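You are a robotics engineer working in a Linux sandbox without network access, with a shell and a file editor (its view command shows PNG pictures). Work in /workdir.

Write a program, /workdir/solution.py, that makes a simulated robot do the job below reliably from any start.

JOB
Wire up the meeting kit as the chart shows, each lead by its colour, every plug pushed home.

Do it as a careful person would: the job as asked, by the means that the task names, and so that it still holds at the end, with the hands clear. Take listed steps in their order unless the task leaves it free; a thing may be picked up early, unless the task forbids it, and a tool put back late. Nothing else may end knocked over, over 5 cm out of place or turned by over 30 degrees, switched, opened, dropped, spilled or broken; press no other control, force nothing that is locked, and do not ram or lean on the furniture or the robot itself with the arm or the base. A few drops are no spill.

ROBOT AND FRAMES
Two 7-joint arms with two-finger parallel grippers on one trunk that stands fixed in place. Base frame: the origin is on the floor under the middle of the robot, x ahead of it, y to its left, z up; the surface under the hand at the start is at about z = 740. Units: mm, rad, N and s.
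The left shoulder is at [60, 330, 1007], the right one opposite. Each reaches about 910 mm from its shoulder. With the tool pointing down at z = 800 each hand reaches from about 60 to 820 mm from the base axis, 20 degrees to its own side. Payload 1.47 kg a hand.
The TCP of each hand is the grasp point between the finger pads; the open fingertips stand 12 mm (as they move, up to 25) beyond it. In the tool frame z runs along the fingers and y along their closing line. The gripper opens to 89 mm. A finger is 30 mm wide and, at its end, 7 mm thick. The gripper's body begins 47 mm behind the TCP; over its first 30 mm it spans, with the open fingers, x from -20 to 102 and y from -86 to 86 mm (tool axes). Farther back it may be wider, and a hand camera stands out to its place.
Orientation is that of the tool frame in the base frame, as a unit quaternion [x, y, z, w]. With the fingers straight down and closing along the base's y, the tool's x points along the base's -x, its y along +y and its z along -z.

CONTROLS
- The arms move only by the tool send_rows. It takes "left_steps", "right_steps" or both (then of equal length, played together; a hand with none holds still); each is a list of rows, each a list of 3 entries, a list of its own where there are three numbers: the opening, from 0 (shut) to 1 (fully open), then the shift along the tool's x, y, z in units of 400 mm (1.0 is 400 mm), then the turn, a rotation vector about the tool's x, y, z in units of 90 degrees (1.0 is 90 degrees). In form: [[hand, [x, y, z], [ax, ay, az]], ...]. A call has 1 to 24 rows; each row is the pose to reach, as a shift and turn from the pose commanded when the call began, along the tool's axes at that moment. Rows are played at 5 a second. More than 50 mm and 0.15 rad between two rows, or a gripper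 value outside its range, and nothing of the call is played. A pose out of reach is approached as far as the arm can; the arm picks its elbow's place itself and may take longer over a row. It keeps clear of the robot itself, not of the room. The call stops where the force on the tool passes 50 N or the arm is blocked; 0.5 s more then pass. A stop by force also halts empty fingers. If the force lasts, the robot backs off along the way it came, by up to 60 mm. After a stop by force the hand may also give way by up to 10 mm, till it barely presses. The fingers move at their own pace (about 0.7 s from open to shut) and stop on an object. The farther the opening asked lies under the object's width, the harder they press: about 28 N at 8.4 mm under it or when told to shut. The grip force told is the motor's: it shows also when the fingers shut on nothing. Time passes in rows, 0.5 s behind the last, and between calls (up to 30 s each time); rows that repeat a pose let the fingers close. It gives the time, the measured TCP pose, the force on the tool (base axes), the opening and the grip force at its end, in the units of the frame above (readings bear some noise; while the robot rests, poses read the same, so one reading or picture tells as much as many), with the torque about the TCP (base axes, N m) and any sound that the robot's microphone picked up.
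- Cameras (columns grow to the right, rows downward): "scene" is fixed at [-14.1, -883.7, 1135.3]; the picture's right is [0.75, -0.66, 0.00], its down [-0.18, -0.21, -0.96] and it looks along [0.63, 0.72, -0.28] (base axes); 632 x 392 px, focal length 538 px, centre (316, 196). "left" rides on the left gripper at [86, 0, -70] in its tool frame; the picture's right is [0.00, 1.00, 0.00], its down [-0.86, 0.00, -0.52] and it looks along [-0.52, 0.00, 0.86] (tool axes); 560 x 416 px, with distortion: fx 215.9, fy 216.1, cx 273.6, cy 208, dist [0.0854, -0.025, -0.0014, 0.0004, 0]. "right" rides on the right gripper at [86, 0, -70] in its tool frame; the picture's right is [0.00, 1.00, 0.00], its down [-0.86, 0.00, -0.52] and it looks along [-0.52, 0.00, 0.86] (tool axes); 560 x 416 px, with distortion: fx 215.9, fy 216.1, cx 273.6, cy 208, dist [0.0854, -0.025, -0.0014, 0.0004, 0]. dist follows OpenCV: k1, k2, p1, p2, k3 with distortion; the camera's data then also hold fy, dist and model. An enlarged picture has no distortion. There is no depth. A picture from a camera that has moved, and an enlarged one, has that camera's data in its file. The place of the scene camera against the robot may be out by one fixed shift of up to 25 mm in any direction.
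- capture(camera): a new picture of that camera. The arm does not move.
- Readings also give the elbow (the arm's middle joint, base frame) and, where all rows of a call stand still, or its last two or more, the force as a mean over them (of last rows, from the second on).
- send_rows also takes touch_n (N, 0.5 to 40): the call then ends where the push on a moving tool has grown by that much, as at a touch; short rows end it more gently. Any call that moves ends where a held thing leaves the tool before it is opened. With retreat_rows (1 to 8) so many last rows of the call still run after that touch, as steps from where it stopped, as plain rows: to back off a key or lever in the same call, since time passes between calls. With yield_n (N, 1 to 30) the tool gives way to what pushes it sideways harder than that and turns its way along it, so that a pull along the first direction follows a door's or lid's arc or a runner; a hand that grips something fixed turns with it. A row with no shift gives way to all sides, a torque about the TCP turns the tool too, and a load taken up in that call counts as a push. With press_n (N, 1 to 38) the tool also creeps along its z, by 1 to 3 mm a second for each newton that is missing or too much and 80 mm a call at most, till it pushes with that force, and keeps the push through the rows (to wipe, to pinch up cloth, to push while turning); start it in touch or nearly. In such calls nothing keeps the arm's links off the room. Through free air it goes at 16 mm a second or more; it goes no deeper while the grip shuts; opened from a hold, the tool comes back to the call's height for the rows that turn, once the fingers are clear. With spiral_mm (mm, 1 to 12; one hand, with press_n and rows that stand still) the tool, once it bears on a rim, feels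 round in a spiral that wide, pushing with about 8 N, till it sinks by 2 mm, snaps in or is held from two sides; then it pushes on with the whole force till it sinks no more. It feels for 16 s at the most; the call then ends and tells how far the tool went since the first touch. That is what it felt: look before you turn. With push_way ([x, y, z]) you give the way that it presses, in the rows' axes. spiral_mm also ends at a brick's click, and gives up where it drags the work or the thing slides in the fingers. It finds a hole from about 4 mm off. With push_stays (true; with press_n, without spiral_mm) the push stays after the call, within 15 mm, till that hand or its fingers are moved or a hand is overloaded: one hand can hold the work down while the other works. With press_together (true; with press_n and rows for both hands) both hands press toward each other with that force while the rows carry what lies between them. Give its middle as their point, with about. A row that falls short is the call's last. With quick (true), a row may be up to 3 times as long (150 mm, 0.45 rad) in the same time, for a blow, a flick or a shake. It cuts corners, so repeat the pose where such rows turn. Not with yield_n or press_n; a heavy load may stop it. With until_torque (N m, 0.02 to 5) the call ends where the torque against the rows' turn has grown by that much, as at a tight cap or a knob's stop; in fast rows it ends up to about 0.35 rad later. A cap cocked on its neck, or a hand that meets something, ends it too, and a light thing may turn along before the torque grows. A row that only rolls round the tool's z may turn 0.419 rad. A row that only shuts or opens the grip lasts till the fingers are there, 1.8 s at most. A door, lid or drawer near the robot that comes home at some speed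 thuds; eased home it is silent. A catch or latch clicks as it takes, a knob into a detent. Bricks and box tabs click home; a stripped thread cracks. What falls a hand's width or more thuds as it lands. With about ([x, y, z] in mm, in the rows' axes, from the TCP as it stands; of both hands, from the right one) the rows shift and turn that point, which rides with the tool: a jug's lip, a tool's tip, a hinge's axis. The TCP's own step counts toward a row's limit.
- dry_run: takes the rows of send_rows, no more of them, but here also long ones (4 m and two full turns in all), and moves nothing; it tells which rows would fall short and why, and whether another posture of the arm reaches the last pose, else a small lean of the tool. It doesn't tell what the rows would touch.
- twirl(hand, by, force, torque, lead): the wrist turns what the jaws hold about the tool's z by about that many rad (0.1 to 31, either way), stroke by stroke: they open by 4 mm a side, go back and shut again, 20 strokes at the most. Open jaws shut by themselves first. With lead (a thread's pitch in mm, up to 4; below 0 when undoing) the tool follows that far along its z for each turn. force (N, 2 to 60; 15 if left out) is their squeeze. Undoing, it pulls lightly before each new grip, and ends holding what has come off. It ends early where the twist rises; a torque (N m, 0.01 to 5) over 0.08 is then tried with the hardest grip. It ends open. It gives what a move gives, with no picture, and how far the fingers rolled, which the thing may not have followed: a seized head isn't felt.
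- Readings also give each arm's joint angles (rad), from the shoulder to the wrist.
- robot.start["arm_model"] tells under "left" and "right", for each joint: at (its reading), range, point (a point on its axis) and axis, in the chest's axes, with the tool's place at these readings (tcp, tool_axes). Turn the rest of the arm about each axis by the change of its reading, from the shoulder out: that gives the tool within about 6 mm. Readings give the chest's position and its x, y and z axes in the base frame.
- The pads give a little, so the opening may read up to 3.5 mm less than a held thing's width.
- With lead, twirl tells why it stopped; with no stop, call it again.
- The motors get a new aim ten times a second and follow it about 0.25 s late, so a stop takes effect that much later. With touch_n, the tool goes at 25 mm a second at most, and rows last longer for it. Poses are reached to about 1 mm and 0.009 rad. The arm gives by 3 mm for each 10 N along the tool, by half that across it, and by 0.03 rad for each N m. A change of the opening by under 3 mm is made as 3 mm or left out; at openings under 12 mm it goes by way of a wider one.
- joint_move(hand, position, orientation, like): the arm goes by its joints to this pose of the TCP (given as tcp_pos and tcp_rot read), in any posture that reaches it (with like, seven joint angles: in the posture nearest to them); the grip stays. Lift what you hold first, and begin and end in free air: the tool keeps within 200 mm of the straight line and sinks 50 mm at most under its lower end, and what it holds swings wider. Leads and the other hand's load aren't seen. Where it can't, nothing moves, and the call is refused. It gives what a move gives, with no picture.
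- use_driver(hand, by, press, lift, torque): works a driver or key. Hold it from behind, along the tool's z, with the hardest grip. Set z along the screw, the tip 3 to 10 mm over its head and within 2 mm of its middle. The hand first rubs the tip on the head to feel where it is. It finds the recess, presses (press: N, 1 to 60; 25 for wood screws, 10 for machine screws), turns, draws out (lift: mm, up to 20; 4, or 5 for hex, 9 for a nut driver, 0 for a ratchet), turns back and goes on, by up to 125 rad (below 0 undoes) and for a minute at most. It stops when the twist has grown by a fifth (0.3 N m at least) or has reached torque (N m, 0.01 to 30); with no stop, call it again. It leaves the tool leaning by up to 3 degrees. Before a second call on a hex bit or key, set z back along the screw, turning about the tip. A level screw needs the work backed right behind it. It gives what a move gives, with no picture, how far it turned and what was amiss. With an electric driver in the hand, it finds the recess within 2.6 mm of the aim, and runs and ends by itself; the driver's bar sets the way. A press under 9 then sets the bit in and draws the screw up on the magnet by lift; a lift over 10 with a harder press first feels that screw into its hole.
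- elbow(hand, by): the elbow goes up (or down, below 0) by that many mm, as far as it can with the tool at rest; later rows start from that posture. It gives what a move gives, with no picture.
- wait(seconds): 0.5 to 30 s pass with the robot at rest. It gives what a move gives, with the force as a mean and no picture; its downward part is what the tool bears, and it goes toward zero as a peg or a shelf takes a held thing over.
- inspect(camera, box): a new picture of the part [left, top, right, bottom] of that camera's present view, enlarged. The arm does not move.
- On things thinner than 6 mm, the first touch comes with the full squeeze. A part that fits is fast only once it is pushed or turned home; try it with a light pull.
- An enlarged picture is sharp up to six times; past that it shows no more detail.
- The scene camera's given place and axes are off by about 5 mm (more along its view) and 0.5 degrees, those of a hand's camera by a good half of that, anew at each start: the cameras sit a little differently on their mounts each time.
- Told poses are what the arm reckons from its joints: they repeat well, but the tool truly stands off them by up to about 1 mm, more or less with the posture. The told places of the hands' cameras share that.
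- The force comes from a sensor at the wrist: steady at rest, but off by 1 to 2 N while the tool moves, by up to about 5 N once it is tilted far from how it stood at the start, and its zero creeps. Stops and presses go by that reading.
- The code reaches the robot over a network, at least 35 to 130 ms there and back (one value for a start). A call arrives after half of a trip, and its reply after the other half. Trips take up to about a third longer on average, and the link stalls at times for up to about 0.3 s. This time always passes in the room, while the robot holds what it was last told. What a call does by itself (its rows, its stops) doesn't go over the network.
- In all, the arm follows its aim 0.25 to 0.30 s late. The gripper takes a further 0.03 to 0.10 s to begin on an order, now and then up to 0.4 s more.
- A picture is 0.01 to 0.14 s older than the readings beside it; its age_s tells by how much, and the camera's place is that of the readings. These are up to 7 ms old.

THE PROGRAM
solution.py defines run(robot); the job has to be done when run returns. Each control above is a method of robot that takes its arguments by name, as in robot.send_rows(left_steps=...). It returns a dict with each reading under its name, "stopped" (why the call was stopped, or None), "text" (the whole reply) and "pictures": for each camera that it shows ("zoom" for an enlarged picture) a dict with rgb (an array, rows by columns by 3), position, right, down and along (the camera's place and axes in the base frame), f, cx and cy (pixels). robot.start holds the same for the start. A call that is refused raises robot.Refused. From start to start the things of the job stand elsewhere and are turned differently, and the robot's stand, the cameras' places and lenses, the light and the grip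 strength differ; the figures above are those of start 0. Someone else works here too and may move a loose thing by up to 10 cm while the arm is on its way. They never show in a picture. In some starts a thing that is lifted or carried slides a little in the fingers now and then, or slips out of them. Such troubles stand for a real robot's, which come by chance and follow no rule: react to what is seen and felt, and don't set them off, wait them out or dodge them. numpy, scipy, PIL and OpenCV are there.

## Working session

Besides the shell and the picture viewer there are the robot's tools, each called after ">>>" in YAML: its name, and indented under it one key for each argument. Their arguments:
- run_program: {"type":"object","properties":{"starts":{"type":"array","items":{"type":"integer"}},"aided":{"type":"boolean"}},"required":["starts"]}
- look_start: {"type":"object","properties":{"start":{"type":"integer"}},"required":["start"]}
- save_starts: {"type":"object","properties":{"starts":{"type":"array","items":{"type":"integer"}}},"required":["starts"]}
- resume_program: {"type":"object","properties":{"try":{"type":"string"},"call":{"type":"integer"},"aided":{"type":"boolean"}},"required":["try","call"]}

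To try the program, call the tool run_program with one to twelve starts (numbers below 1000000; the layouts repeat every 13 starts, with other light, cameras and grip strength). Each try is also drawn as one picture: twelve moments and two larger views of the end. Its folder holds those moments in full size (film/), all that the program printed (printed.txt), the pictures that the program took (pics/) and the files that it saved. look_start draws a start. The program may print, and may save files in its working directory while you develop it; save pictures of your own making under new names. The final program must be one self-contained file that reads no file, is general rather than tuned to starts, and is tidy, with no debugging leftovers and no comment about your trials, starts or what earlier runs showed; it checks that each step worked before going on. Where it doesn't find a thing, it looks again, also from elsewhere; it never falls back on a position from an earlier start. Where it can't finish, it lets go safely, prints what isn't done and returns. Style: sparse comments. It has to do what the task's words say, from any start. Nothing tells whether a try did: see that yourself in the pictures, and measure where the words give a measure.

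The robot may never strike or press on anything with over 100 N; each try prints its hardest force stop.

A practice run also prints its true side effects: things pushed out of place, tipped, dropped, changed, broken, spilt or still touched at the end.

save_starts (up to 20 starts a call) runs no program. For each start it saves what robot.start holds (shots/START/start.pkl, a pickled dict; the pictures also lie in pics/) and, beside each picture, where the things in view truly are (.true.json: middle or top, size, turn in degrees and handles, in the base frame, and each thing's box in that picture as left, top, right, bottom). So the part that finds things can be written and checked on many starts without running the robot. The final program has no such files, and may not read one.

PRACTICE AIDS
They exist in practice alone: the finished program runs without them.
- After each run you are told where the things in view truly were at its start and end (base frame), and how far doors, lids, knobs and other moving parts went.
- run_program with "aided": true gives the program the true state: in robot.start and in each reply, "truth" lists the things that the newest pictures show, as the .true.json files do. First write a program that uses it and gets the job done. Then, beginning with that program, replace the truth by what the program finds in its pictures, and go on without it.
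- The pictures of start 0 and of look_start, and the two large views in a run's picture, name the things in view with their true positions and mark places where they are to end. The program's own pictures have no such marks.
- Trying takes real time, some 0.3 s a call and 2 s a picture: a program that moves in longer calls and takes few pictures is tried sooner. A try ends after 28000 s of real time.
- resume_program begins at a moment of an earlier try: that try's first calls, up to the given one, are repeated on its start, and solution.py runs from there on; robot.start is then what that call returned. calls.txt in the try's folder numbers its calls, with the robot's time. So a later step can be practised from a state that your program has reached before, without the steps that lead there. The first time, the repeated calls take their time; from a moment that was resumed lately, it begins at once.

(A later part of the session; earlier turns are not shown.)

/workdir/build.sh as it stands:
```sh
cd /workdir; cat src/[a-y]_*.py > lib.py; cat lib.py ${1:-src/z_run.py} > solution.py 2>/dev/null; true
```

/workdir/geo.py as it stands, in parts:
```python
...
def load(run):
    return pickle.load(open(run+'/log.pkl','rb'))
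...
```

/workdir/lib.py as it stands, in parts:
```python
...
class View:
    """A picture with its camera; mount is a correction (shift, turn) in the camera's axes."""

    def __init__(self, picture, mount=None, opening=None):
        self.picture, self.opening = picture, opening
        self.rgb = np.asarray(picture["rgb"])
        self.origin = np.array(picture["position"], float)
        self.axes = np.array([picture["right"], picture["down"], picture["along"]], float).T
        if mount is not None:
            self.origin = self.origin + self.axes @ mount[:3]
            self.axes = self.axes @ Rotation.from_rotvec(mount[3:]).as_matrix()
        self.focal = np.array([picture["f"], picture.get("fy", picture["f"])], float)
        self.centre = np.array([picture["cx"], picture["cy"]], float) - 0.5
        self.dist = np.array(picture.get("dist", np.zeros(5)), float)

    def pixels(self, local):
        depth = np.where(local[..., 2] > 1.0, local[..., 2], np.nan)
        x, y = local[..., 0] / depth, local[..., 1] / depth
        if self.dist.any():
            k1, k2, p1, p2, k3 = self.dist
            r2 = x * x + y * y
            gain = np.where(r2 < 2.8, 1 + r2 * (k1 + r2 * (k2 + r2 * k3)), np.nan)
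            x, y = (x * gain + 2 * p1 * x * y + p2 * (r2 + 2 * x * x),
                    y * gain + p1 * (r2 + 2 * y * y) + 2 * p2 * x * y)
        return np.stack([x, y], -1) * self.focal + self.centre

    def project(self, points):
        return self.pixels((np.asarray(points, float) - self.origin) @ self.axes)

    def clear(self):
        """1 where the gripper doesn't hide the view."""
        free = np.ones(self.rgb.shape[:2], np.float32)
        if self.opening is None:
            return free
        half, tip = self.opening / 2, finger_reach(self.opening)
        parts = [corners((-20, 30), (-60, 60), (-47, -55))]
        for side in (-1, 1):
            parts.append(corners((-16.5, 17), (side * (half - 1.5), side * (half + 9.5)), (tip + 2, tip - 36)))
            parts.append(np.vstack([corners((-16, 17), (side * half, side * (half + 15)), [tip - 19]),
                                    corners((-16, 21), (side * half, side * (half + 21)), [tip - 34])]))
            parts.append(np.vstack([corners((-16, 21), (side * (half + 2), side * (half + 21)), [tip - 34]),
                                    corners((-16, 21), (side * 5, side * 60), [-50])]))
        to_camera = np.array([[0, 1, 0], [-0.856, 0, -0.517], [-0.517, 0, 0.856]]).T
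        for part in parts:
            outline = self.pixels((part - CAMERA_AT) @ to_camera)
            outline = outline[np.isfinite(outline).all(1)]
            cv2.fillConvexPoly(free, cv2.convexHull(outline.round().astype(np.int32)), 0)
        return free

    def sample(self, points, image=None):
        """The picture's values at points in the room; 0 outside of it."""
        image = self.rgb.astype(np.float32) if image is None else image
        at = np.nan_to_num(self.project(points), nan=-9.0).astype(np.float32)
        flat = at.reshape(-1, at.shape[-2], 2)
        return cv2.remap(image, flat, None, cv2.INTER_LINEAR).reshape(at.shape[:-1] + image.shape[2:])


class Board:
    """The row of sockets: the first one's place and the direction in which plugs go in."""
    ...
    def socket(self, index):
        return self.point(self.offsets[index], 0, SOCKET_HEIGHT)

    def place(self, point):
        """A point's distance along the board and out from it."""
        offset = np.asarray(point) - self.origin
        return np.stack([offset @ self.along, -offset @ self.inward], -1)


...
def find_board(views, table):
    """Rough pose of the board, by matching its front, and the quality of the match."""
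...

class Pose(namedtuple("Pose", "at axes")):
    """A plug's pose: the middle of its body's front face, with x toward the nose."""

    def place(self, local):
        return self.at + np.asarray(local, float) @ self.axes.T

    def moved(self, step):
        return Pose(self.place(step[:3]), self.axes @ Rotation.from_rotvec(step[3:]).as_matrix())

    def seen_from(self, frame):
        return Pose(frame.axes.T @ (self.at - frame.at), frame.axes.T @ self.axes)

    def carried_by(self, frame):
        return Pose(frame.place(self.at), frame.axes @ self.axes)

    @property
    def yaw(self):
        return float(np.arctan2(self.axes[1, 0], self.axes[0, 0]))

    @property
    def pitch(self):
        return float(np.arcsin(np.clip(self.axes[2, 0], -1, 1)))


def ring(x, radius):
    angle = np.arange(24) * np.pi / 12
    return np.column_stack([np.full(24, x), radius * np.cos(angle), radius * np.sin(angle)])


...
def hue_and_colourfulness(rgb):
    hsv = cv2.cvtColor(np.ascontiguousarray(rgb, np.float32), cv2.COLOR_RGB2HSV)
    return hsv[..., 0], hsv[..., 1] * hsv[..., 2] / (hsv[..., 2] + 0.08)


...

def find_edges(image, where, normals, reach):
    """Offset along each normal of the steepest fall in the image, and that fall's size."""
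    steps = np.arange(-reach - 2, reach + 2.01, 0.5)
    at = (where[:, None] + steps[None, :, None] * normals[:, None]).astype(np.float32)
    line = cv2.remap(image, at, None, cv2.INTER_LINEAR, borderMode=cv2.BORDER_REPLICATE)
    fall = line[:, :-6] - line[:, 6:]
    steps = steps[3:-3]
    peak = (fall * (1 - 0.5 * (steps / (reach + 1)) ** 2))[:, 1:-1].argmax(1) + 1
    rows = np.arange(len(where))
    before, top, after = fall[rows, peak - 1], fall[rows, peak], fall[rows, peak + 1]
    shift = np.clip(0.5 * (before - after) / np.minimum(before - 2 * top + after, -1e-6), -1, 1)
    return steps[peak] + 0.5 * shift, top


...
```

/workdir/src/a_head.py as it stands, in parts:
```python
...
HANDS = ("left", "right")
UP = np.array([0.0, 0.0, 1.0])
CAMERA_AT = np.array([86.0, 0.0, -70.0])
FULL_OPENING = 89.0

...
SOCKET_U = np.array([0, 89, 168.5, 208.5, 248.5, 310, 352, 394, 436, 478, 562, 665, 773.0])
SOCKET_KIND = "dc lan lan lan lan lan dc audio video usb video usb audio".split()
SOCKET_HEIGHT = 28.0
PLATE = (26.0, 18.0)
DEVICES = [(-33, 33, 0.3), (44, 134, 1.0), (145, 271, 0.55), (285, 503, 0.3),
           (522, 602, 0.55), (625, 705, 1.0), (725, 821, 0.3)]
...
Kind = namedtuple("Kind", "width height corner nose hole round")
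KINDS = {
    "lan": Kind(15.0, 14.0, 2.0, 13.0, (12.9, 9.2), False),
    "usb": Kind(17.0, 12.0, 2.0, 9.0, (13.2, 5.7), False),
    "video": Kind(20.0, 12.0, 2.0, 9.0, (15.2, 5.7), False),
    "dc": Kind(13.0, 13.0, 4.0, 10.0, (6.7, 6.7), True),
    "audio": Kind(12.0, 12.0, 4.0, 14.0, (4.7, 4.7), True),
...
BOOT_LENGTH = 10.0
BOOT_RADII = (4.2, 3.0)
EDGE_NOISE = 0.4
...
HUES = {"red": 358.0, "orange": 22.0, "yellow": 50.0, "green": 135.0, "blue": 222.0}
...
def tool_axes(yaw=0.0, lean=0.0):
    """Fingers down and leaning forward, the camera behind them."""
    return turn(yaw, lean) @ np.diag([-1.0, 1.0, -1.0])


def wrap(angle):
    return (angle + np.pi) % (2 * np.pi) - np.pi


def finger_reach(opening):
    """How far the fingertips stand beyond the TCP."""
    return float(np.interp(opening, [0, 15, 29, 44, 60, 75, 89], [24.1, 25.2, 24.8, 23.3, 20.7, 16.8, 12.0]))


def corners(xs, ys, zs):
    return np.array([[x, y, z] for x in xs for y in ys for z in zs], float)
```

```bash
cd /workdir; python3 - <<'E'
import re
s=open('src/a_head.py').read()
s=s.replace('Kind(15.0, 14.0, 2.0,','Kind(15.0, 14.0, 1.9,').replace('Kind(17.0, 12.0, 2.0,','Kind(17.0, 12.0, 1.8,').replace('Kind(20.0, 12.0, 2.0,','Kind(21.0, 12.0, 1.8,').replace('(4.2, 3.0)','(4.15, 3.0)')
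s=s.replace('CAMERA_AT = np.array([86.0, 0.0, -70.0])\n','TABLE_GUESS = 740.0\n')
open('src/a_head.py','w').write(s)
s=open('src/c_plug.py').read()
pose=s[s.index('class Pose'):s.index('def ring')]
open('src/c_plug.py','w').write(s.replace(pose,''))
pose=pose.replace("A plug's pose: the middle of its body's front face, with x toward the nose.","A place and axes. A plug's is the middle of its body's front, with x toward the nose.")
s=open('src/b_view.py').read()
s='\n'+pose+s.lstrip('\n')
s=s.replace('''    def __init__(self, picture, mount=None, opening=None):
        self.picture, self.opening = picture, opening
''','''    def __init__(self, picture, mount=None, tool=None, opening=None):
        self.picture, self.tool, self.opening = picture, tool, opening
        self.margin = 7 if mount is None else 2
''')
a=s.index('    def pixels'); b=s.index('    def clear')
s=s[:a]+'''    def project(self, points):
        local = (np.asarray(points, float) - self.origin) @ self.axes
        depth = np.where(local[..., 2] > 1.0, local[..., 2], np.nan)
        x, y = local[..., 0] / depth, local[..., 1] / depth
        if self.dist.any():
            k1, k2, p1, p2, k3 = self.dist
            r2 = x * x + y * y
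            gain = np.where(r2 < 2.8, 1 + r2 * (k1 + r2 * (k2 + r2 * k3)), np.nan)
            x, y = (x * gain + 2 * p1 * x * y + p2 * (r2 + 2 * x * x),
                    y * gain + p1 * (r2 + 2 * y * y) + 2 * p2 * x * y)
        return np.stack([x, y], -1) * self.focal + self.centre

'''+s[b:]
a=s.index('    def clear'); b=s.index('    def sample')
s=s[:a]+'''    def clear(self):
        """1 where the gripper doesn't hide the view."""
        free = np.ones(self.rgb.shape[:2], np.float32)
        half, tip = self.opening / 2, finger_reach(self.opening)
        parts = [corners((-20, 24), (-70, 70), (-47, -62))]
        for side in (-1, 1):
            knuckle = corners((-15, 19), (side * half, side * (half + 18)), [tip - 35])
            parts.append(corners((-15, 15), (side * half, side * (half + 7.5)), (tip, tip - 36)))
            parts.append(np.vstack([knuckle, corners((-15, 15), (side * half, side * (half + 13)), [tip - 19])]))
            parts.append(np.vstack([knuckle, corners((-15, 19), (side * 5, side * 60), [-50])]))
        for part in parts:
            outline = self.project(self.tool.place(part))
            outline = outline[np.isfinite(outline).all(1)]
            if len(outline) > 2:
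                cv2.fillConvexPoly(free, cv2.convexHull(outline.round().astype(np.int32)), 0)
        size = 2 * int(self.margin * self.focal[0] / 216) + 1
        return cv2.erode(free, np.ones((size, size), np.uint8))

'''+s[b:]
s+='''
def find_socket(view, board, index, reach, hole_only=False):
    """Where a socket's middle shows on the board's front, and how well it matches."""
    fine = 5 if view.focal[0] < 400 else 8
    kind = KINDS[SOCKET_KIND[index]]
    half = np.array(kind.hole) / 2 + 1.2 if hole_only else np.array(PLATE) / 2 + 2.5

    def grid(extra):
        nu, nz = ((half + extra) * fine).astype(int)
        return np.meshgrid(np.arange(-nu, nu + 1) / fine, np.arange(-nz, nz + 1) / fine)

    def slopes(image):
        image = cv2.GaussianBlur(image.astype(np.float32), (0, 0), 2.0)
        return np.dstack([cv2.Sobel(image, -1, 1, 0), cv2.Sobel(image, -1, 0, 1)]) * fine / 8

    u, z = grid(0)
    if kind.round:
        hole = np.clip((kind.hole[0] / 2 - np.hypot(u, z)) * fine + 0.5, 0, 1)
    else:
        hole = np.clip(np.minimum(kind.hole[0] / 2 - abs(u), kind.hole[1] / 2 - abs(z)) * fine + 0.5, 0, 1)
    plate = np.clip(np.minimum(PLATE[0] / 2 - abs(u), PLATE[1] / 2 - abs(z)) * fine + 0.5, 0, 1)
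    grey = next(g for left, right, g in DEVICES if left < SOCKET_U[index] < right)
    model = slopes(np.clip(np.log(0.72 / grey), -0.3, 0.7) * plate - hole)
    support = (np.linalg.norm(model, axis=2) > 0.03).astype(np.float32)

    u, z = grid(reach)
    points = board.point(board.offsets[index] + u, 0, SOCKET_HEIGHT + z)
    free = np.ones(view.rgb.shape[:2], np.float32) if hole_only else view.clear()
    patch = view.sample(points, np.dstack([np.log(view.rgb.mean(2, dtype=np.float32) + 12), free]))
    seen = slopes(patch[..., 0])
    size = np.linalg.norm(seen, axis=2, keepdims=True)
    seen = seen / np.sqrt(size + 0.1)
    energy = cv2.matchTemplate((seen ** 2).sum(2), support, cv2.TM_CCORR)
    score = cv2.matchTemplate(seen, model, cv2.TM_CCORR)
    match = score / np.sqrt(np.maximum(energy, 1e-6) * (model ** 2).sum())
    j, i = np.unravel_index((score * match.clip(0)).argmax(), score.shape)
    if not (0 < i < score.shape[1] - 1 and 0 < j < score.shape[0] - 1):
        return board.socket(index), 0.0
    if patch[j:j + model.shape[0], i:i + model.shape[1], 1].min() < 0.99:
        return board.socket(index), 0.0
    du = i + crest(*score[j, i - 1:i + 2]) - (score.shape[1] - 1) / 2
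    dz = j + crest(*score[j - 1:j + 2, i]) - (score.shape[0] - 1) / 2
    return board.socket(index) + (du * board.along + dz * UP) / fine, float(match[j, i])


def calibrate(views, board):
    """Fits the board's pose, its sockets' spacing and both cameras' mounts to views of the sockets."""
    mounts = {name: np.zeros(6) for name in HANDS}
    sightings = []
    for reach in (13.0, 5.0, 2.5):
        sightings = []
        for name, raw in views:
            view = View(raw.picture, mounts[name] if reach < 10 else None, raw.tool, raw.opening)
            for index in range(len(SOCKET_U)):
                ray = board.socket(index) - view.origin
                if np.linalg.norm(ray) < 330 and ray @ board.inward > 0.36 * np.linalg.norm(ray):
                    point, match = find_socket(view, board, index, reach)
                    if match > 0.55:
                        sightings.append((name, raw.picture, index, view.project(point)))
        if any(sum(s[0] == name for s in sightings) < 8 for name in HANDS):
            return None
        height = board.origin[2]

        def unpack(x):
            fitted = Board([x[0], x[1], height], x[2] / 1000, SOCKET_U + x[15:])
            return fitted, {name: x[3 + 6 * k:9 + 6 * k] / [1, 1, 1, 1000, 1000, 1000] for k, name in enumerate(HANDS)}

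        def misses(x):
            fitted, mount = unpack(x)
            off = [View(picture, mount[name]).project(fitted.socket(index)) - pixel
                   for name, picture, index, pixel in sightings]
            return np.r_[np.ravel(off) / 0.35, x[3:15] / np.tile([4, 4, 4, 6, 6, 6], 2), x[15:] / 0.7]

        fit = least_squares(misses, np.r_[board.origin[:2], board.yaw * 1000, np.zeros(12 + len(SOCKET_U))],
                            loss="soft_l1", max_nfev=25)
        board, mounts = unpack(fit.x)
    dbg("calib", len(sightings), np.median(abs(fit.fun[:2 * len(sightings)])) * 0.35, np.sort(abs(fit.fun[:2 * len(sightings)]))[-5:] * 0.35, fit.x)
    if np.median(abs(fit.fun[:2 * len(sightings)])) > 2.0:
        return None
    return board, mounts

'''
open('src/b_view.py','w').write(s)
s=open('src/a_head.py').read()
s+='''
def crest(before, top, after):
    """Offset of the peak of a parabola through three neighbouring values."""
    return np.clip(0.5 * (before - after) / np.minimum(before - 2 * top + after, -1e-9), -1, 1)

'''
open('src/a_head.py','w').write(s)
s=open('src/c_plug.py').read()
s=s.replace('''    before, top, after = fall[rows, peak - 1], fall[rows, peak], fall[rows, peak + 1]
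    shift = np.clip(0.5 * (before - after) / np.minimum(before - 2 * top + after, -1e-6), -1, 1)
    return steps[peak] + 0.5 * shift, top
''','''    top = fall[rows, peak]
    return steps[peak] + 0.5 * crest(fall[rows, peak - 1], top, fall[rows, peak + 1]), top
''')
s=s.replace('''def find_edges''','''def outline_map(rgb, colour):
    """An image that falls off where one leaves a plug of this colour."""
    rgb = cv2.GaussianBlur(rgb.astype(np.float32), (0, 0), 0.8)
    if colour == "black":
        return -0.7 * np.log(rgb.mean(2) + 0.05)
    hue, strength = hue_and_colourfulness(rgb)
    near = np.clip(np.cos(np.radians(hue - HUES[colour])), 0, 1)
    return 1.5 * strength * near ** (6 if colour in ("red", "orange", "yellow") else 2)


def find_edges''')
open('src/c_plug.py','w').write(s)
E
cat > src/e_arm.py <<'E'

class Chain:
    """One arm's kinematics, to choose postures that keep its joints and its elbow in bounds."""

    def __init__(self, start, name):
        model = start["arm_model"][name]
        chest = Pose(np.array(start["chest position"], float), np.array(start["chest axes"], float).T)
        self.rest, self.limits = np.array(model["at"]), np.array(model["range"])
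        self.points = chest.place(model["point"])
        self.spins = np.array(model["axis"]) @ chest.axes.T
        self.spins /= np.linalg.norm(self.spins, axis=1)[:, None]
        self.tool = Pose(np.array(model["tcp"]), np.array(model["tool_axes"]).T).carried_by(chest)
        self.side = np.sign(self.points[0, 1])
        self.elbow_limit = abs(self.points[0, 1]) + 40

    def forward(self, joints):
        """The tool's pose, the Jacobian (m, rad) and the elbow's place."""
        turns = Rotation.from_rotvec(self.spins * (joints - self.rest)[:, None]).as_matrix()
        axes, shift = np.eye(3), np.zeros(3)
        points, spins = np.zeros((7, 3)), np.zeros((7, 3))
        for k in range(7):
            points[k], spins[k] = axes @ self.points[k] + shift, axes @ self.spins[k]
            axes = axes @ turns[k]
            shift = points[k] - axes @ self.points[k]
        tool = self.tool.carried_by(Pose(shift, axes))
        return tool, np.vstack([np.cross(spins, tool.at - points).T / 1000, spins.T]), points[3]

    def settle(self, joints, goal, rounds=3):
        for _ in range(rounds):
            tool, jacobian, _ = self.forward(joints)
            miss = np.r_[(goal.at - tool.at) / 1000, Rotation.from_matrix(goal.axes @ tool.axes.T).as_rotvec()]
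            joints = joints + jacobian.T @ np.linalg.solve(jacobian @ jacobian.T + 2e-5 * np.eye(6), miss)
        return joints

    def follow(self, joints, goal):
        """The postures that the arm passes on a straight way to the goal."""
        passed = []
        for pose in between(self.forward(joints)[0], goal, 30.0, 0.15):
            joints = self.settle(joints, pose, 1)
            passed.append(joints)
        return passed[:-1] + [self.settle(joints, goal)]

    def postures(self, goal):
        """Postures that reach the goal, each with how far its elbow is swung from the top."""
        reach = goal.at - self.points[0]
        joints = np.array([np.arctan2(reach[1], reach[0]) * self.spins[0, 2], 0.3, 0, 2.0, 0, 0.8, 0])
        tool, jacobian, _ = self.forward(joints)
        joints[6] = wrap(goal.yaw - tool.yaw) * np.sign(jacobian[5, 6])
        top = self.follow(joints, goal)[-1]
        found = [(top, 0.0)]
        for sense in (1, -1):
            joints, way = top, sense * np.eye(7)[0]
            for count in range(1, 17):
                idle = np.linalg.svd(self.forward(joints)[1])[2][-1]
                way = idle * np.sign(idle @ way)
                joints = self.settle(joints + 0.2 * way, goal, 2)
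                found.append((joints, 0.2 * count))
        return [(np.r_[joints[:6], wrap(joints[6])], swing) for joints, swing in found]

    def strain(self, joints):
        """0 for an easy posture, more near a bound, infinite beyond one."""
        room = np.minimum(joints - self.limits[:, 0], self.limits[:, 1] - joints).min()
        elbow = self.forward(joints)[2]
        outward = self.side * elbow[1]
        if room < 0.06 or joints[3] < 0.62 or not 40 < outward < self.elbow_limit or elbow[2] < 1080:
            return np.inf
        return 12 * max(0.0, 0.25 - room) + 4 * max(0.0, 0.95 - joints[3])

    def plan(self, poses, present):
        """The best posture in which to begin a way through the poses, and its cost."""
        best = (np.inf, None)
        for first, swing in sorted(self.postures(poses[0]), key=lambda found: found[1]):
            cost = 0.5 * swing + 0.08 * abs(first - present).max()
            joints, worst = first, 0.0
            for pose in poses:
                if cost + worst >= best[0]:
                    break
                passed = self.follow(joints, pose)
                joints = passed[-1]
                reached = np.linalg.norm(self.forward(joints)[0].at - pose.at) < 1.0
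                worst = max([worst] + [self.strain(j) for j in passed]) if reached else np.inf
            if cost + worst < best[0]:
                best = (cost + worst, first)
        return best


def between(start, goal, step, swing):
    """Evenly spaced poses after start, up to the goal."""
    shift = goal.at - start.at
    spin = Rotation.from_matrix(goal.axes @ start.axes.T).as_rotvec()
    count = int(max(1, np.ceil(np.linalg.norm(shift) / step), np.ceil(np.linalg.norm(spin) / swing)))
    return [Pose(start.at + shift * k / count, Rotation.from_rotvec(spin * k / count).as_matrix() @ start.axes)
            for k in range(1, count + 1)]


def shifted(pose, shift):
    return Pose(pose.at + shift, pose.axes)


class Hand:
    """One arm with its gripper and camera."""

    def __init__(self, robot, name):
        self.robot, self.name = robot, name
        self.chain = Chain(robot.start, name)
        self.mount, self.white, self.height_error = None, None, 0.0
        self.note(robot.start)
        self.aim, self.grip = self.pose, self.opening
        self.wide = View(robot.start["pictures"][name], None, self.pose, self.opening)
        self.camera = Pose(self.wide.origin, self.wide.axes).seen_from(self.pose)

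    def note(self, reply):
        def read(key):
            return np.array(reply[self.name + "_" + key], float)

        self.pose = Pose(read("tcp_pos"), Rotation.from_quat(read("tcp_rot")).as_matrix())
        self.force, self.joints, self.opening = read("wrist_force"), read("joint angles"), float(read("opening"))
        self.stopped = reply["stopped"]
        self.heard = " ".join(line for line in reply["text"].splitlines() if line.startswith("heard"))
        dbg("  ", self.name, reply["time"], self.pose.at, "F", self.force, "o", self.opening, "q", self.joints, "el", read("elbow")[1], self.heard, self.stopped)

    def move(self, *goals, opening=None, step=40.0, hold=0, **options):
        """Goes straight through the goals; False if the way was cut short."""
        if opening is not None:
            self.grip = float(np.clip(opening, 0, FULL_OPENING))
        poses = [self.aim]
        for goal in goals:
            poses += between(poses[-1], goal, step, 0.12)
        poses = poses[1:] + poses[-1:] * hold
        for first in range(0, len(poses), 24):
            chunk = poses[first:first + 24]
            rows = []
            for pose in chunk:
                at, axes = pose.seen_from(self.aim)
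                spin = Rotation.from_matrix(axes).as_rotvec() / (np.pi / 2)
                rows.append([self.grip / FULL_OPENING, (at / 400).tolist(), spin.tolist()])
            self.note(self.robot.send_rows(**{self.name + "_steps": rows}, **options))
            self.aim = self.pose if self.stopped else chunk[-1]
            if self.stopped:
                return False
        return True

    def set_fingers(self, opening):
        return self.move(opening=opening, hold=1 + int(abs(opening - self.opening) / 25))

    def trim(self, goal, within=0.3):
        """Brings the measured pose onto the goal, in free air."""
        for _ in range(3):
            miss = goal.seen_from(self.pose)
            if np.linalg.norm(miss.at) < within and Rotation.from_matrix(miss.axes).magnitude() < 0.008:
                break
            if not self.move(miss.carried_by(self.aim), step=10):
                return False
        self.aim = self.pose
        return True

    def travel(self, goal, posture):
        """Goes through free air to the goal, in the given posture."""
        self.note(self.robot.joint_move(hand=self.name, position=goal.at.tolist(), like=posture.tolist(),
                                        orientation=Rotation.from_matrix(goal.axes).as_quat().tolist()))
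        self.aim = self.pose if self.stopped else goal
        return not self.stopped

    def go(self, *choices):
        """Travels to the easiest of these poses."""
        cost, posture, goal = min((self.chain.plan([goal], self.joints) + (goal,) for goal in choices),
                                  key=lambda plan: plan[0])
        return posture is not None and self.travel(goal, posture)

    def look(self, point=None, zoom=1.0):
        """A picture, enlarged about a point in the room if one is given."""
        if point is None:
            picture = self.robot.capture(camera=self.name)["pictures"][self.name]
        else:
            self.wide.origin, self.wide.axes = self.camera.carried_by(self.pose)
            size = np.array(self.wide.rgb.shape[1::-1], float)
            half = size / zoom / 2
            middle = np.clip(np.nan_to_num(self.wide.project(point)), half, size - half)
            box = [int(round(edge)) for edge in np.r_[middle - half, middle + half]]
            picture = self.robot.inspect(camera=self.name, box=box)["pictures"]["zoom"]
        return keep(self, View(picture, self.mount, self.pose, self.opening))

E
cat > src/y_dbg.py <<'E'

import pickle as _pk
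np.set_printoptions(precision=2, suppress=True, linewidth=250)
_n = [0]


def dbg(*a):
    print(*[round(float(x), 3) if isinstance(x, (float, np.floating)) else x for x in a])


def keep(hand, view):
    _n[0] += 1
    _pk.dump(dict(hand=hand.name, picture=dict(view.picture), mount=hand.mount, tool=tuple(view.tool), opening=view.opening, white=hand.white), open("v%03d.pkl" % _n[0], "wb"))
    print("   pic", _n[0], hand.name, round(view.focal[0]))
    return view

E
cat > src/z_run.py <<'E'

def run(robot):
    hands = {n: Hand(robot, n) for n in HANDS}
    board, q = find_board([h.wide for h in hands.values()], TABLE_GUESS)
    dbg("board", board.origin, board.yaw, q)
    hands["right"].chain.elbow_limit = 520
    def park(h):
        u = board.place([board.origin[0], h.chain.side * 300, 0])[0]
        return h.go(*[Pose(board.point(u, 120, 260), tool_axes(board.yaw + y)) for y in (-0.25, 0, 0.25)])
    for h in hands.values():
        park(h); h.look()
    views = []
    for h in hands.values():
        s = h.chain.side
        mid = board.place([board.origin[0], s * 170, 0])[0]
        for du, out, z, yaw in ((110, 50, 125, 0.1), (0, 110, 100, 0.1), (-100, 45, 110, 0.1), (-30, 75, 110, 0.85)):
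            ok = h.go(Pose(board.point(mid - s * du, out, z), tool_axes(board.yaw + s * yaw)))
            views.append((h.name, h.look()))
        h.look(board.socket(int(np.argmin(abs(SOCKET_U - mid + s * 100)))), 3)
        if s < 0:
            h.go(Pose(board.point(420, 150, 340), tool_axes(board.yaw - 0.05, 0.6)))
            h.look(); h.look(board.point(386, -200, 150), 1.8)
        park(h)
    r = calibrate(views, board)
E
sh build.sh; python3 - <<'E'
import sys,pickle,time; sys.path.insert(0,'/workdir')
from lib import *
for s in (0,9):
  st=pickle.load(open(f'/workdir/shots/{s}/start.pkl','rb'))
  for n in HANDS:
    c=Chain(st,n); sg=c.side
    for p,y in (([530,300,1000],0),([620,303,790],0),([682,0,790],0),([330,460,790],0.14),([540,489,770],-0.4),([540,200,770],-0.5)):
        t=time.time(); g=Pose(np.array(p)*[1,sg,1.],tool_axes(y*sg)); cost,q=c.plan([g],c.rest)
        print(n,p,y,round(cost,2),q,None if q is None else c.forward(q)[2],round(time.time()-t,2))
E
```

```text
left [530, 300, 1000] 0 1.87 [-1.6  -0.5   1.43  1.94  0.52  1.32  2.81] [ 116.53  196.72 1266.97] 0.05
left [620, 303, 790] 0 1.13 [ 0.76  0.73 -0.83  1.82  0.68  0.9   2.76] [ 247.31  204.36 1201.18] 0.03
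left [682, 0, 790] 0 0.31 [ 0.49  1.07  0.    0.9   0.    1.17 -2.65] [ 309.76  197.5  1100.1 ] 0.02
left [330, 460, 790] 0.14 0.54 [-0.58 -0.19  0.14  2.85  0.06  0.48  2.79] [  60.2   321.43 1304.42] 0.02
left [540, 489, 770] -0.4 0.5 [-0.2   0.43 -0.12  2.1   0.09  0.62  2.36] [ 224.71  369.93 1251.62] 0.02
left [540, 200, 770] -0.5 0.64 [ 0.5   0.42 -0.24  2.13  0.17  0.61  2.79] [ 210.84  260.96 1254.07] 0.02
right [530, 300, 1000] 0 1.88 [-1.6  -0.5   1.43  1.94  0.51  1.32  2.81] [ 116.37 -197.51 1267.42] 0.04
right [620, 303, 790] 0 1.11 [ 0.76  0.73 -0.83  1.82  0.68  0.9   2.76] [ 247.32 -204.3  1201.06] 0.03
right [682, 0, 790] 0 0.35 [ 0.49  1.08  0.    0.9  -0.    1.17 -2.65] [ 309.74 -197.46 1099.88] 0.02
right [330, 460, 790] 0.14 0.52 [-0.57 -0.19  0.14  2.85  0.06  0.48  2.79] [  60.31 -321.57 1304.46] 0.02
right [540, 489, 770] -0.4 0.48 [-0.2   0.43 -0.12  2.1   0.09  0.62  2.36] [ 224.73 -369.92 1251.57] 0.02
right [540, 200, 770] -0.5 0.62 [ 0.51  0.42 -0.24  2.13  0.17  0.61  2.79] [ 210.85 -260.88 1254.  ] 0.02
left [530, 300, 1000] 0 1.44 [-1.6  -0.5   1.43  1.94  0.52  1.32  2.81] [ 116.51  196.55 1266.8 ] 0.04
left [620, 303, 790] 0 0.89 [ 0.76  0.73 -0.83  1.82  0.68  0.9   2.76] [ 247.22  204.41 1201.21] 0.03
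left [682, 0, 790] 0 0.63 [ 0.49  1.07 -0.    0.9  -0.    1.17 -2.65] [ 309.72  197.53 1100.16] 0.02
left [330, 460, 790] 0.14 0.19 [-0.57 -0.19  0.14  2.85  0.06  0.48  2.79] [  59.92  321.29 1304.31] 0.02
left [540, 489, 770] -0.4 0.21 [-0.2   0.43 -0.12  2.1   0.09  0.62  2.36] [ 224.55  369.9  1251.63] 0.02
left [540, 200, 770] -0.5 0.37 [ 0.51  0.42 -0.24  2.13  0.17  0.61  2.79] [ 210.7   261.03 1254.07] 0.02
right [530, 300, 1000] 0 1.88 [-1.6  -0.5   1.43  1.94  0.51  1.32  2.81] [ 116.27 -197.48 1267.34] 0.04
right [620, 303, 790] 0 1.12 [ 0.76  0.73 -0.83  1.82  0.68  0.9   2.76] [ 247.2  -204.29 1201.07] 0.03
right [682, 0, 790] 0 0.28 [ 0.49  1.08  0.    0.9  -0.    1.17 -2.65] [ 309.68 -197.5  1100.  ] 0.02
right [330, 460, 790] 0.14 0.52 [-0.57 -0.19  0.14  2.85  0.06  0.48  2.79] [  60.06 -321.4  1304.37] 0.02
right [540, 489, 770] -0.4 0.49 [-0.2   0.43 -0.12  2.1   0.09  0.62  2.36] [ 224.59 -369.88 1251.58] 0.02
right [540, 200, 770] -0.5 0.62 [ 0.51  0.42 -0.24  2.13  0.17  0.61  2.79] [ 210.71 -260.92 1254.01] 0.02
```

```bash
cd /workdir; ls; cat build.sh; wc -l src/*; cat src/a_head.py src/b_view.py
```

```text
base.py
build.sh
geo.py
kin.py
lib.py
pics
runs
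shots
solution.py
src
start0
tmp
cd /workdir; cat src/[a-y]_*.py > lib.py; cat lib.py ${1:-src/z_run.py} > solution.py 2>/dev/null; true
   66 src/a_head.py
  233 src/b_view.py
  111 src/c_plug.py
  182 src/e_arm.py
   16 src/y_dbg.py
   24 src/z_run.py
  632 total
"""Wires up the meeting kit: reads the chart, then takes each plug and pushes it home."""
from collections import namedtuple

import cv2
import numpy as np
from scipy import ndimage
from scipy.optimize import least_squares
from scipy.spatial.transform import Rotation

HANDS = ("left", "right")
UP = np.array([0.0, 0.0, 1.0])
TABLE_GUESS = 740.0
FULL_OPENING = 89.0

# The kit's front in mm: along the board from its first socket, and up from the table.
SOCKET_U = np.array([0, 89, 168.5, 208.5, 248.5, 310, 352, 394, 436, 478, 562, 665, 773.0])
SOCKET_KIND = "dc lan lan lan lan lan dc audio video usb video usb audio".split()
SOCKET_HEIGHT = 28.0
PLATE = (26.0, 18.0)
DEVICES = [(-33, 33, 0.3), (44, 134, 1.0), (145, 271, 0.55), (285, 503, 0.3),
           (522, 602, 0.55), (625, 705, 1.0), (725, 821, 0.3)]
BOARD_SPAN = (-47.0, 837.0)

Kind = namedtuple("Kind", "width height corner nose hole round")
KINDS = {
    "lan": Kind(15.0, 14.0, 1.9, 13.0, (12.9, 9.2), False),
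    "usb": Kind(17.0, 12.0, 1.8, 9.0, (13.2, 5.7), False),
    "video": Kind(21.0, 12.0, 1.8, 9.0, (15.2, 5.7), False),
    "dc": Kind(13.0, 13.0, 4.0, 10.0, (6.7, 6.7), True),
    "audio": Kind(12.0, 12.0, 4.0, 14.0, (4.7, 4.7), True),
}
BODY_LENGTH = 30.0
BOOT_LENGTH = 10.0
BOOT_RADII = (4.15, 3.0)
EDGE_NOISE = 0.4
LEADS = {"red": "dc", "orange": "usb", "yellow": "lan", "green": "audio", "blue": "lan", "black": "video"}
HUES = {"red": 358.0, "orange": 22.0, "yellow": 50.0, "green": 135.0, "blue": 222.0}


def turn(yaw=0.0, pitch=0.0, roll=0.0):
    """Axes of a thing whose x points along yaw and rises by pitch."""
    return Rotation.from_euler("ZYX", [yaw, -pitch, roll]).as_matrix()


def tool_axes(yaw=0.0, lean=0.0):
    """Fingers down and leaning forward, the camera behind them."""
    return turn(yaw, lean) @ np.diag([-1.0, 1.0, -1.0])


def wrap(angle):
    return (angle + np.pi) % (2 * np.pi) - np.pi


def finger_reach(opening):
    """How far the fingertips stand beyond the TCP."""
    return float(np.interp(opening, [0, 15, 29, 44, 60, 75, 89], [24.1, 25.2, 24.8, 23.3, 20.7, 16.8, 12.0]))


def corners(xs, ys, zs):
    return np.array([[x, y, z] for x in xs for y in ys for z in zs], float)


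def crest(before, top, after):
    """Offset of the peak of a parabola through three neighbouring values."""
    return np.clip(0.5 * (before - after) / np.minimum(before - 2 * top + after, -1e-9), -1, 1)


class Pose(namedtuple("Pose", "at axes")):
    """A place and axes. A plug's is the middle of its body's front, with x toward the nose."""

    def place(self, local):
        return self.at + np.asarray(local, float) @ self.axes.T

    def moved(self, step):
        return Pose(self.place(step[:3]), self.axes @ Rotation.from_rotvec(step[3:]).as_matrix())

    def seen_from(self, frame):
        return Pose(frame.axes.T @ (self.at - frame.at), frame.axes.T @ self.axes)

    def carried_by(self, frame):
        return Pose(frame.place(self.at), frame.axes @ self.axes)

    @property
    def yaw(self):
        return float(np.arctan2(self.axes[1, 0], self.axes[0, 0]))

    @property
    def pitch(self):
        return float(np.arcsin(np.clip(self.axes[2, 0], -1, 1)))


class View:
    """A picture with its camera; mount is a correction (shift, turn) in the camera's axes."""

    def __init__(self, picture, mount=None, tool=None, opening=None):
        self.picture, self.tool, self.opening = picture, tool, opening
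        self.margin = 7 if mount is None else 2
        self.rgb = np.asarray(picture["rgb"])
        self.origin = np.array(picture["position"], float)
        self.axes = np.array([picture["right"], picture["down"], picture["along"]], float).T
        if mount is not None:
            self.origin = self.origin + self.axes @ mount[:3]
            self.axes = self.axes @ Rotation.from_rotvec(mount[3:]).as_matrix()
        self.focal = np.array([picture["f"], picture.get("fy", picture["f"])], float)
        self.centre = np.array([picture["cx"], picture["cy"]], float) - 0.5
        self.dist = np.array(picture.get("dist", np.zeros(5)), float)

    def project(self, points):
        local = (np.asarray(points, float) - self.origin) @ self.axes
        depth = np.where(local[..., 2] > 1.0, local[..., 2], np.nan)
        x, y = local[..., 0] / depth, local[..., 1] / depth
        if self.dist.any():
            k1, k2, p1, p2, k3 = self.dist
            r2 = x * x + y * y
            gain = np.where(r2 < 2.8, 1 + r2 * (k1 + r2 * (k2 + r2 * k3)), np.nan)
            x, y = (x * gain + 2 * p1 * x * y + p2 * (r2 + 2 * x * x),
                    y * gain + p1 * (r2 + 2 * y * y) + 2 * p2 * x * y)
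        return np.stack([x, y], -1) * self.focal + self.centre

    def clear(self):
        """1 where the gripper doesn't hide the view."""
        free = np.ones(self.rgb.shape[:2], np.float32)
        half, tip = self.opening / 2, finger_reach(self.opening)
        parts = [corners((-20, 24), (-70, 70), (-47, -62))]
        for side in (-1, 1):
            knuckle = corners((-15, 19), (side * half, side * (half + 18)), [tip - 35])
            parts.append(corners((-15, 15), (side * half, side * (half + 7.5)), (tip, tip - 36)))
            parts.append(np.vstack([knuckle, corners((-15, 15), (side * half, side * (half + 13)), [tip - 19])]))
            parts.append(np.vstack([knuckle, corners((-15, 19), (side * 5, side * 60), [-50])]))
        for part in parts:
            outline = self.project(self.tool.place(part))
            outline = outline[np.isfinite(outline).all(1)]
            if len(outline) > 2:
                cv2.fillConvexPoly(free, cv2.convexHull(outline.round().astype(np.int32)), 0)
        size = 2 * int(self.margin * self.focal[0] / 216) + 1
        return cv2.erode(free, np.ones((size, size), np.uint8))

    def sample(self, points, image=None):
        """The picture's values at points in the room; 0 outside of it."""
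        image = self.rgb.astype(np.float32) if image is None else image
        at = np.nan_to_num(self.project(points), nan=-9.0).astype(np.float32)
        flat = at.reshape(-1, at.shape[-2], 2)
        return cv2.remap(image, flat, None, cv2.INTER_LINEAR).reshape(at.shape[:-1] + image.shape[2:])


class Board:
    """The row of sockets: the first one's place and the direction in which plugs go in."""

    def __init__(self, origin, yaw, offsets=SOCKET_U):
        self.origin, self.yaw, self.offsets = np.array(origin, float), yaw, offsets
        self.inward = np.array([np.cos(yaw), np.sin(yaw), 0.0])
        self.along = np.array([np.sin(yaw), -np.cos(yaw), 0.0])
        self.table = self.origin[2] - SOCKET_HEIGHT

    def point(self, u, out, height):
        u, out, height = (np.asarray(a, float)[..., None] for a in (u, out, height))
        return self.origin + u * self.along - out * self.inward + (height - SOCKET_HEIGHT) * UP

    def socket(self, index):
        return self.point(self.offsets[index], 0, SOCKET_HEIGHT)

    def place(self, point):
        """A point's distance along the board and out from it."""
        offset = np.asarray(point) - self.origin
        return np.stack([offset @ self.along, -offset @ self.inward], -1)


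def board_front(u, height):
    """Expected brightness and redness (both as logs) of the kit's front."""
    shade, red = np.full(u.shape, 0.55), np.zeros(u.shape)
    for left, right, grey in DEVICES:
        shade[(u > left) & (u < right)] = grey
    for at, kind in zip(SOCKET_U, SOCKET_KIND):
        across, up = abs(u - at), abs(height - SOCKET_HEIGHT)
        shade[(across < PLATE[0] / 2) & (up < PLATE[1] / 2)] = 0.72
        shade[(across < KINDS[kind].hole[0] / 2) & (up < KINDS[kind].hole[1] / 2)] = 0.35
    shade[height < 13], red[height < 13] = 0.5, 0.7
    shade[height < -2], red[height < -2] = 1.0, 0.0
    return np.stack([np.log(shade), red], -1), (u > BOARD_SPAN[0]) & (u < BOARD_SPAN[1])


def find_board(views, table):
    """Rough pose of the board, by matching its front, and the quality of the match."""
    heights = np.array([-12, 5, 9, 21.5, 28, 34.5, 47.0])
    run = np.arange(-800, 800, 4.0)
    firsts = np.arange(-720, 0, 2.0)
    model, inside = board_front(*np.broadcast_arrays(run[None, None] - firsts[:, None, None], heights[None, :, None]))
    model = (model * inside[..., None]).reshape(len(firsts), -1, 2).astype(np.float32)
    inside = inside.reshape(len(firsts), -1).astype(np.float32)
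    images = []
    for view in views:
        logs = np.log(cv2.GaussianBlur(view.rgb.astype(np.float32), (0, 0), 0.7) + 8)
        images.append(np.dstack([logs.mean(2), logs[..., 0] - logs[..., 2], view.clear()]))
    depths = np.arange(380, 860, 4.0)
    best = (-1.0, None)
    for yaw in np.arange(-0.2, 0.201, 0.0125):
        line = Board([0, 0, table + SOCKET_HEIGHT], yaw)
        points = line.point(run[None, None], -depths[:, None, None], heights[None, :, None])
        score, weight = 0.0, 0.0
        for view, image in zip(views, images):
            seen = view.sample(points, image).reshape(len(depths), -1, 3)
            valid = (seen[..., 2] > 0.99).astype(np.float32)
            count = valid @ inside.T + 1e-3
            cross, spread, model_spread = 0.0, 1e-3, 1e-3
            for channel in range(2):
                a, b = seen[..., channel] * valid, model[..., channel]
                sum_a, sum_b = a @ inside.T, valid @ b.T
                cross = cross + a @ b.T - sum_a * sum_b / count
                spread = spread + (a * a) @ inside.T - sum_a ** 2 / count
                model_spread = model_spread + valid @ (b * b).T - sum_b ** 2 / count
            score = score + count * cross / np.sqrt(np.maximum(spread * model_spread, 1.0))
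            weight = weight + count
        score = score / np.maximum(weight, 1200)
        i, j = np.unravel_index(score.argmax(), score.shape)
        if score[i, j] > best[0]:
            best = (float(score[i, j]), Board(line.point(firsts[j], -depths[i], SOCKET_HEIGHT), yaw))
    return best[1], best[0]


def find_socket(view, board, index, reach, hole_only=False):
    """Where a socket's middle shows on the board's front, and how well it matches."""
    fine = 5 if view.focal[0] < 400 else 8
    kind = KINDS[SOCKET_KIND[index]]
    half = np.array(kind.hole) / 2 + 1.2 if hole_only else np.array(PLATE) / 2 + 2.5

    def grid(extra):
        nu, nz = ((half + extra) * fine).astype(int)
        return np.meshgrid(np.arange(-nu, nu + 1) / fine, np.arange(-nz, nz + 1) / fine)

    def slopes(image):
        image = cv2.GaussianBlur(image.astype(np.float32), (0, 0), 2.0)
        return np.dstack([cv2.Sobel(image, -1, 1, 0), cv2.Sobel(image, -1, 0, 1)]) * fine / 8

    u, z = grid(0)
    if kind.round:
        hole = np.clip((kind.hole[0] / 2 - np.hypot(u, z)) * fine + 0.5, 0, 1)
    else:
        hole = np.clip(np.minimum(kind.hole[0] / 2 - abs(u), kind.hole[1] / 2 - abs(z)) * fine + 0.5, 0, 1)
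    plate = np.clip(np.minimum(PLATE[0] / 2 - abs(u), PLATE[1] / 2 - abs(z)) * fine + 0.5, 0, 1)
    grey = next(g for left, right, g in DEVICES if left < SOCKET_U[index] < right)
    model = slopes(np.clip(np.log(0.72 / grey), -0.3, 0.7) * plate - hole)
    support = (np.linalg.norm(model, axis=2) > 0.03).astype(np.float32)

    u, z = grid(reach)
    points = board.point(board.offsets[index] + u, 0, SOCKET_HEIGHT + z)
    free = np.ones(view.rgb.shape[:2], np.float32) if hole_only else view.clear()
    patch = view.sample(points, np.dstack([np.log(view.rgb.mean(2, dtype=np.float32) + 12), free]))
    seen = slopes(patch[..., 0])
    size = np.linalg.norm(seen, axis=2, keepdims=True)
    seen = seen / np.sqrt(size + 0.1)
    energy = cv2.matchTemplate((seen ** 2).sum(2), support, cv2.TM_CCORR)
    score = cv2.matchTemplate(seen, model, cv2.TM_CCORR)
    match = score / np.sqrt(np.maximum(energy, 1e-6) * (model ** 2).sum())
    j, i = np.unravel_index((score * match.clip(0)).argmax(), score.shape)
    if not (0 < i < score.shape[1] - 1 and 0 < j < score.shape[0] - 1):
        return board.socket(index), 0.0
    if patch[j:j + model.shape[0], i:i + model.shape[1], 1].min() < 0.99:
        return board.socket(index), 0.0
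    du = i + crest(*score[j, i - 1:i + 2]) - (score.shape[1] - 1) / 2
    dz = j + crest(*score[j - 1:j + 2, i]) - (score.shape[0] - 1) / 2
    return board.socket(index) + (du * board.along + dz * UP) / fine, float(match[j, i])


def calibrate(views, board):
    """Fits the board's pose, its sockets' spacing and both cameras' mounts to views of the sockets."""
    mounts = {name: np.zeros(6) for name in HANDS}
    sightings = []
    for reach in (13.0, 5.0, 2.5):
        sightings = []
        for name, raw in views:
            view = View(raw.picture, mounts[name] if reach < 10 else None, raw.tool, raw.opening)
            for index in range(len(SOCKET_U)):
                ray = board.socket(index) - view.origin
                if np.linalg.norm(ray) < 330 and ray @ board.inward > 0.36 * np.linalg.norm(ray):
                    point, match = find_socket(view, board, index, reach)
                    if match > 0.55:
                        sightings.append((name, raw.picture, index, view.project(point)))
        if any(sum(s[0] == name for s in sightings) < 8 for name in HANDS):
            return None
        height = board.origin[2]

        def unpack(x):
            fitted = Board([x[0], x[1], height], x[2] / 1000, SOCKET_U + x[15:])
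            return fitted, {name: x[3 + 6 * k:9 + 6 * k] / [1, 1, 1, 1000, 1000, 1000] for k, name in enumerate(HANDS)}

        def misses(x):
            fitted, mount = unpack(x)
            off = [View(picture, mount[name]).project(fitted.socket(index)) - pixel
                   for name, picture, index, pixel in sightings]
            return np.r_[np.ravel(off) / 0.35, x[3:15] / np.tile([4, 4, 4, 6, 6, 6], 2), x[15:] / 0.7]

        fit = least_squares(misses, np.r_[board.origin[:2], board.yaw * 1000, np.zeros(12 + len(SOCKET_U))],
                            loss="soft_l1", max_nfev=25)
        board, mounts = unpack(fit.x)
    dbg("calib", len(sightings), np.median(abs(fit.fun[:2 * len(sightings)])) * 0.35, np.sort(abs(fit.fun[:2 * len(sightings)]))[-5:] * 0.35, fit.x)
    if np.median(abs(fit.fun[:2 * len(sightings)])) > 2.0:
        return None
    return board, mounts
```

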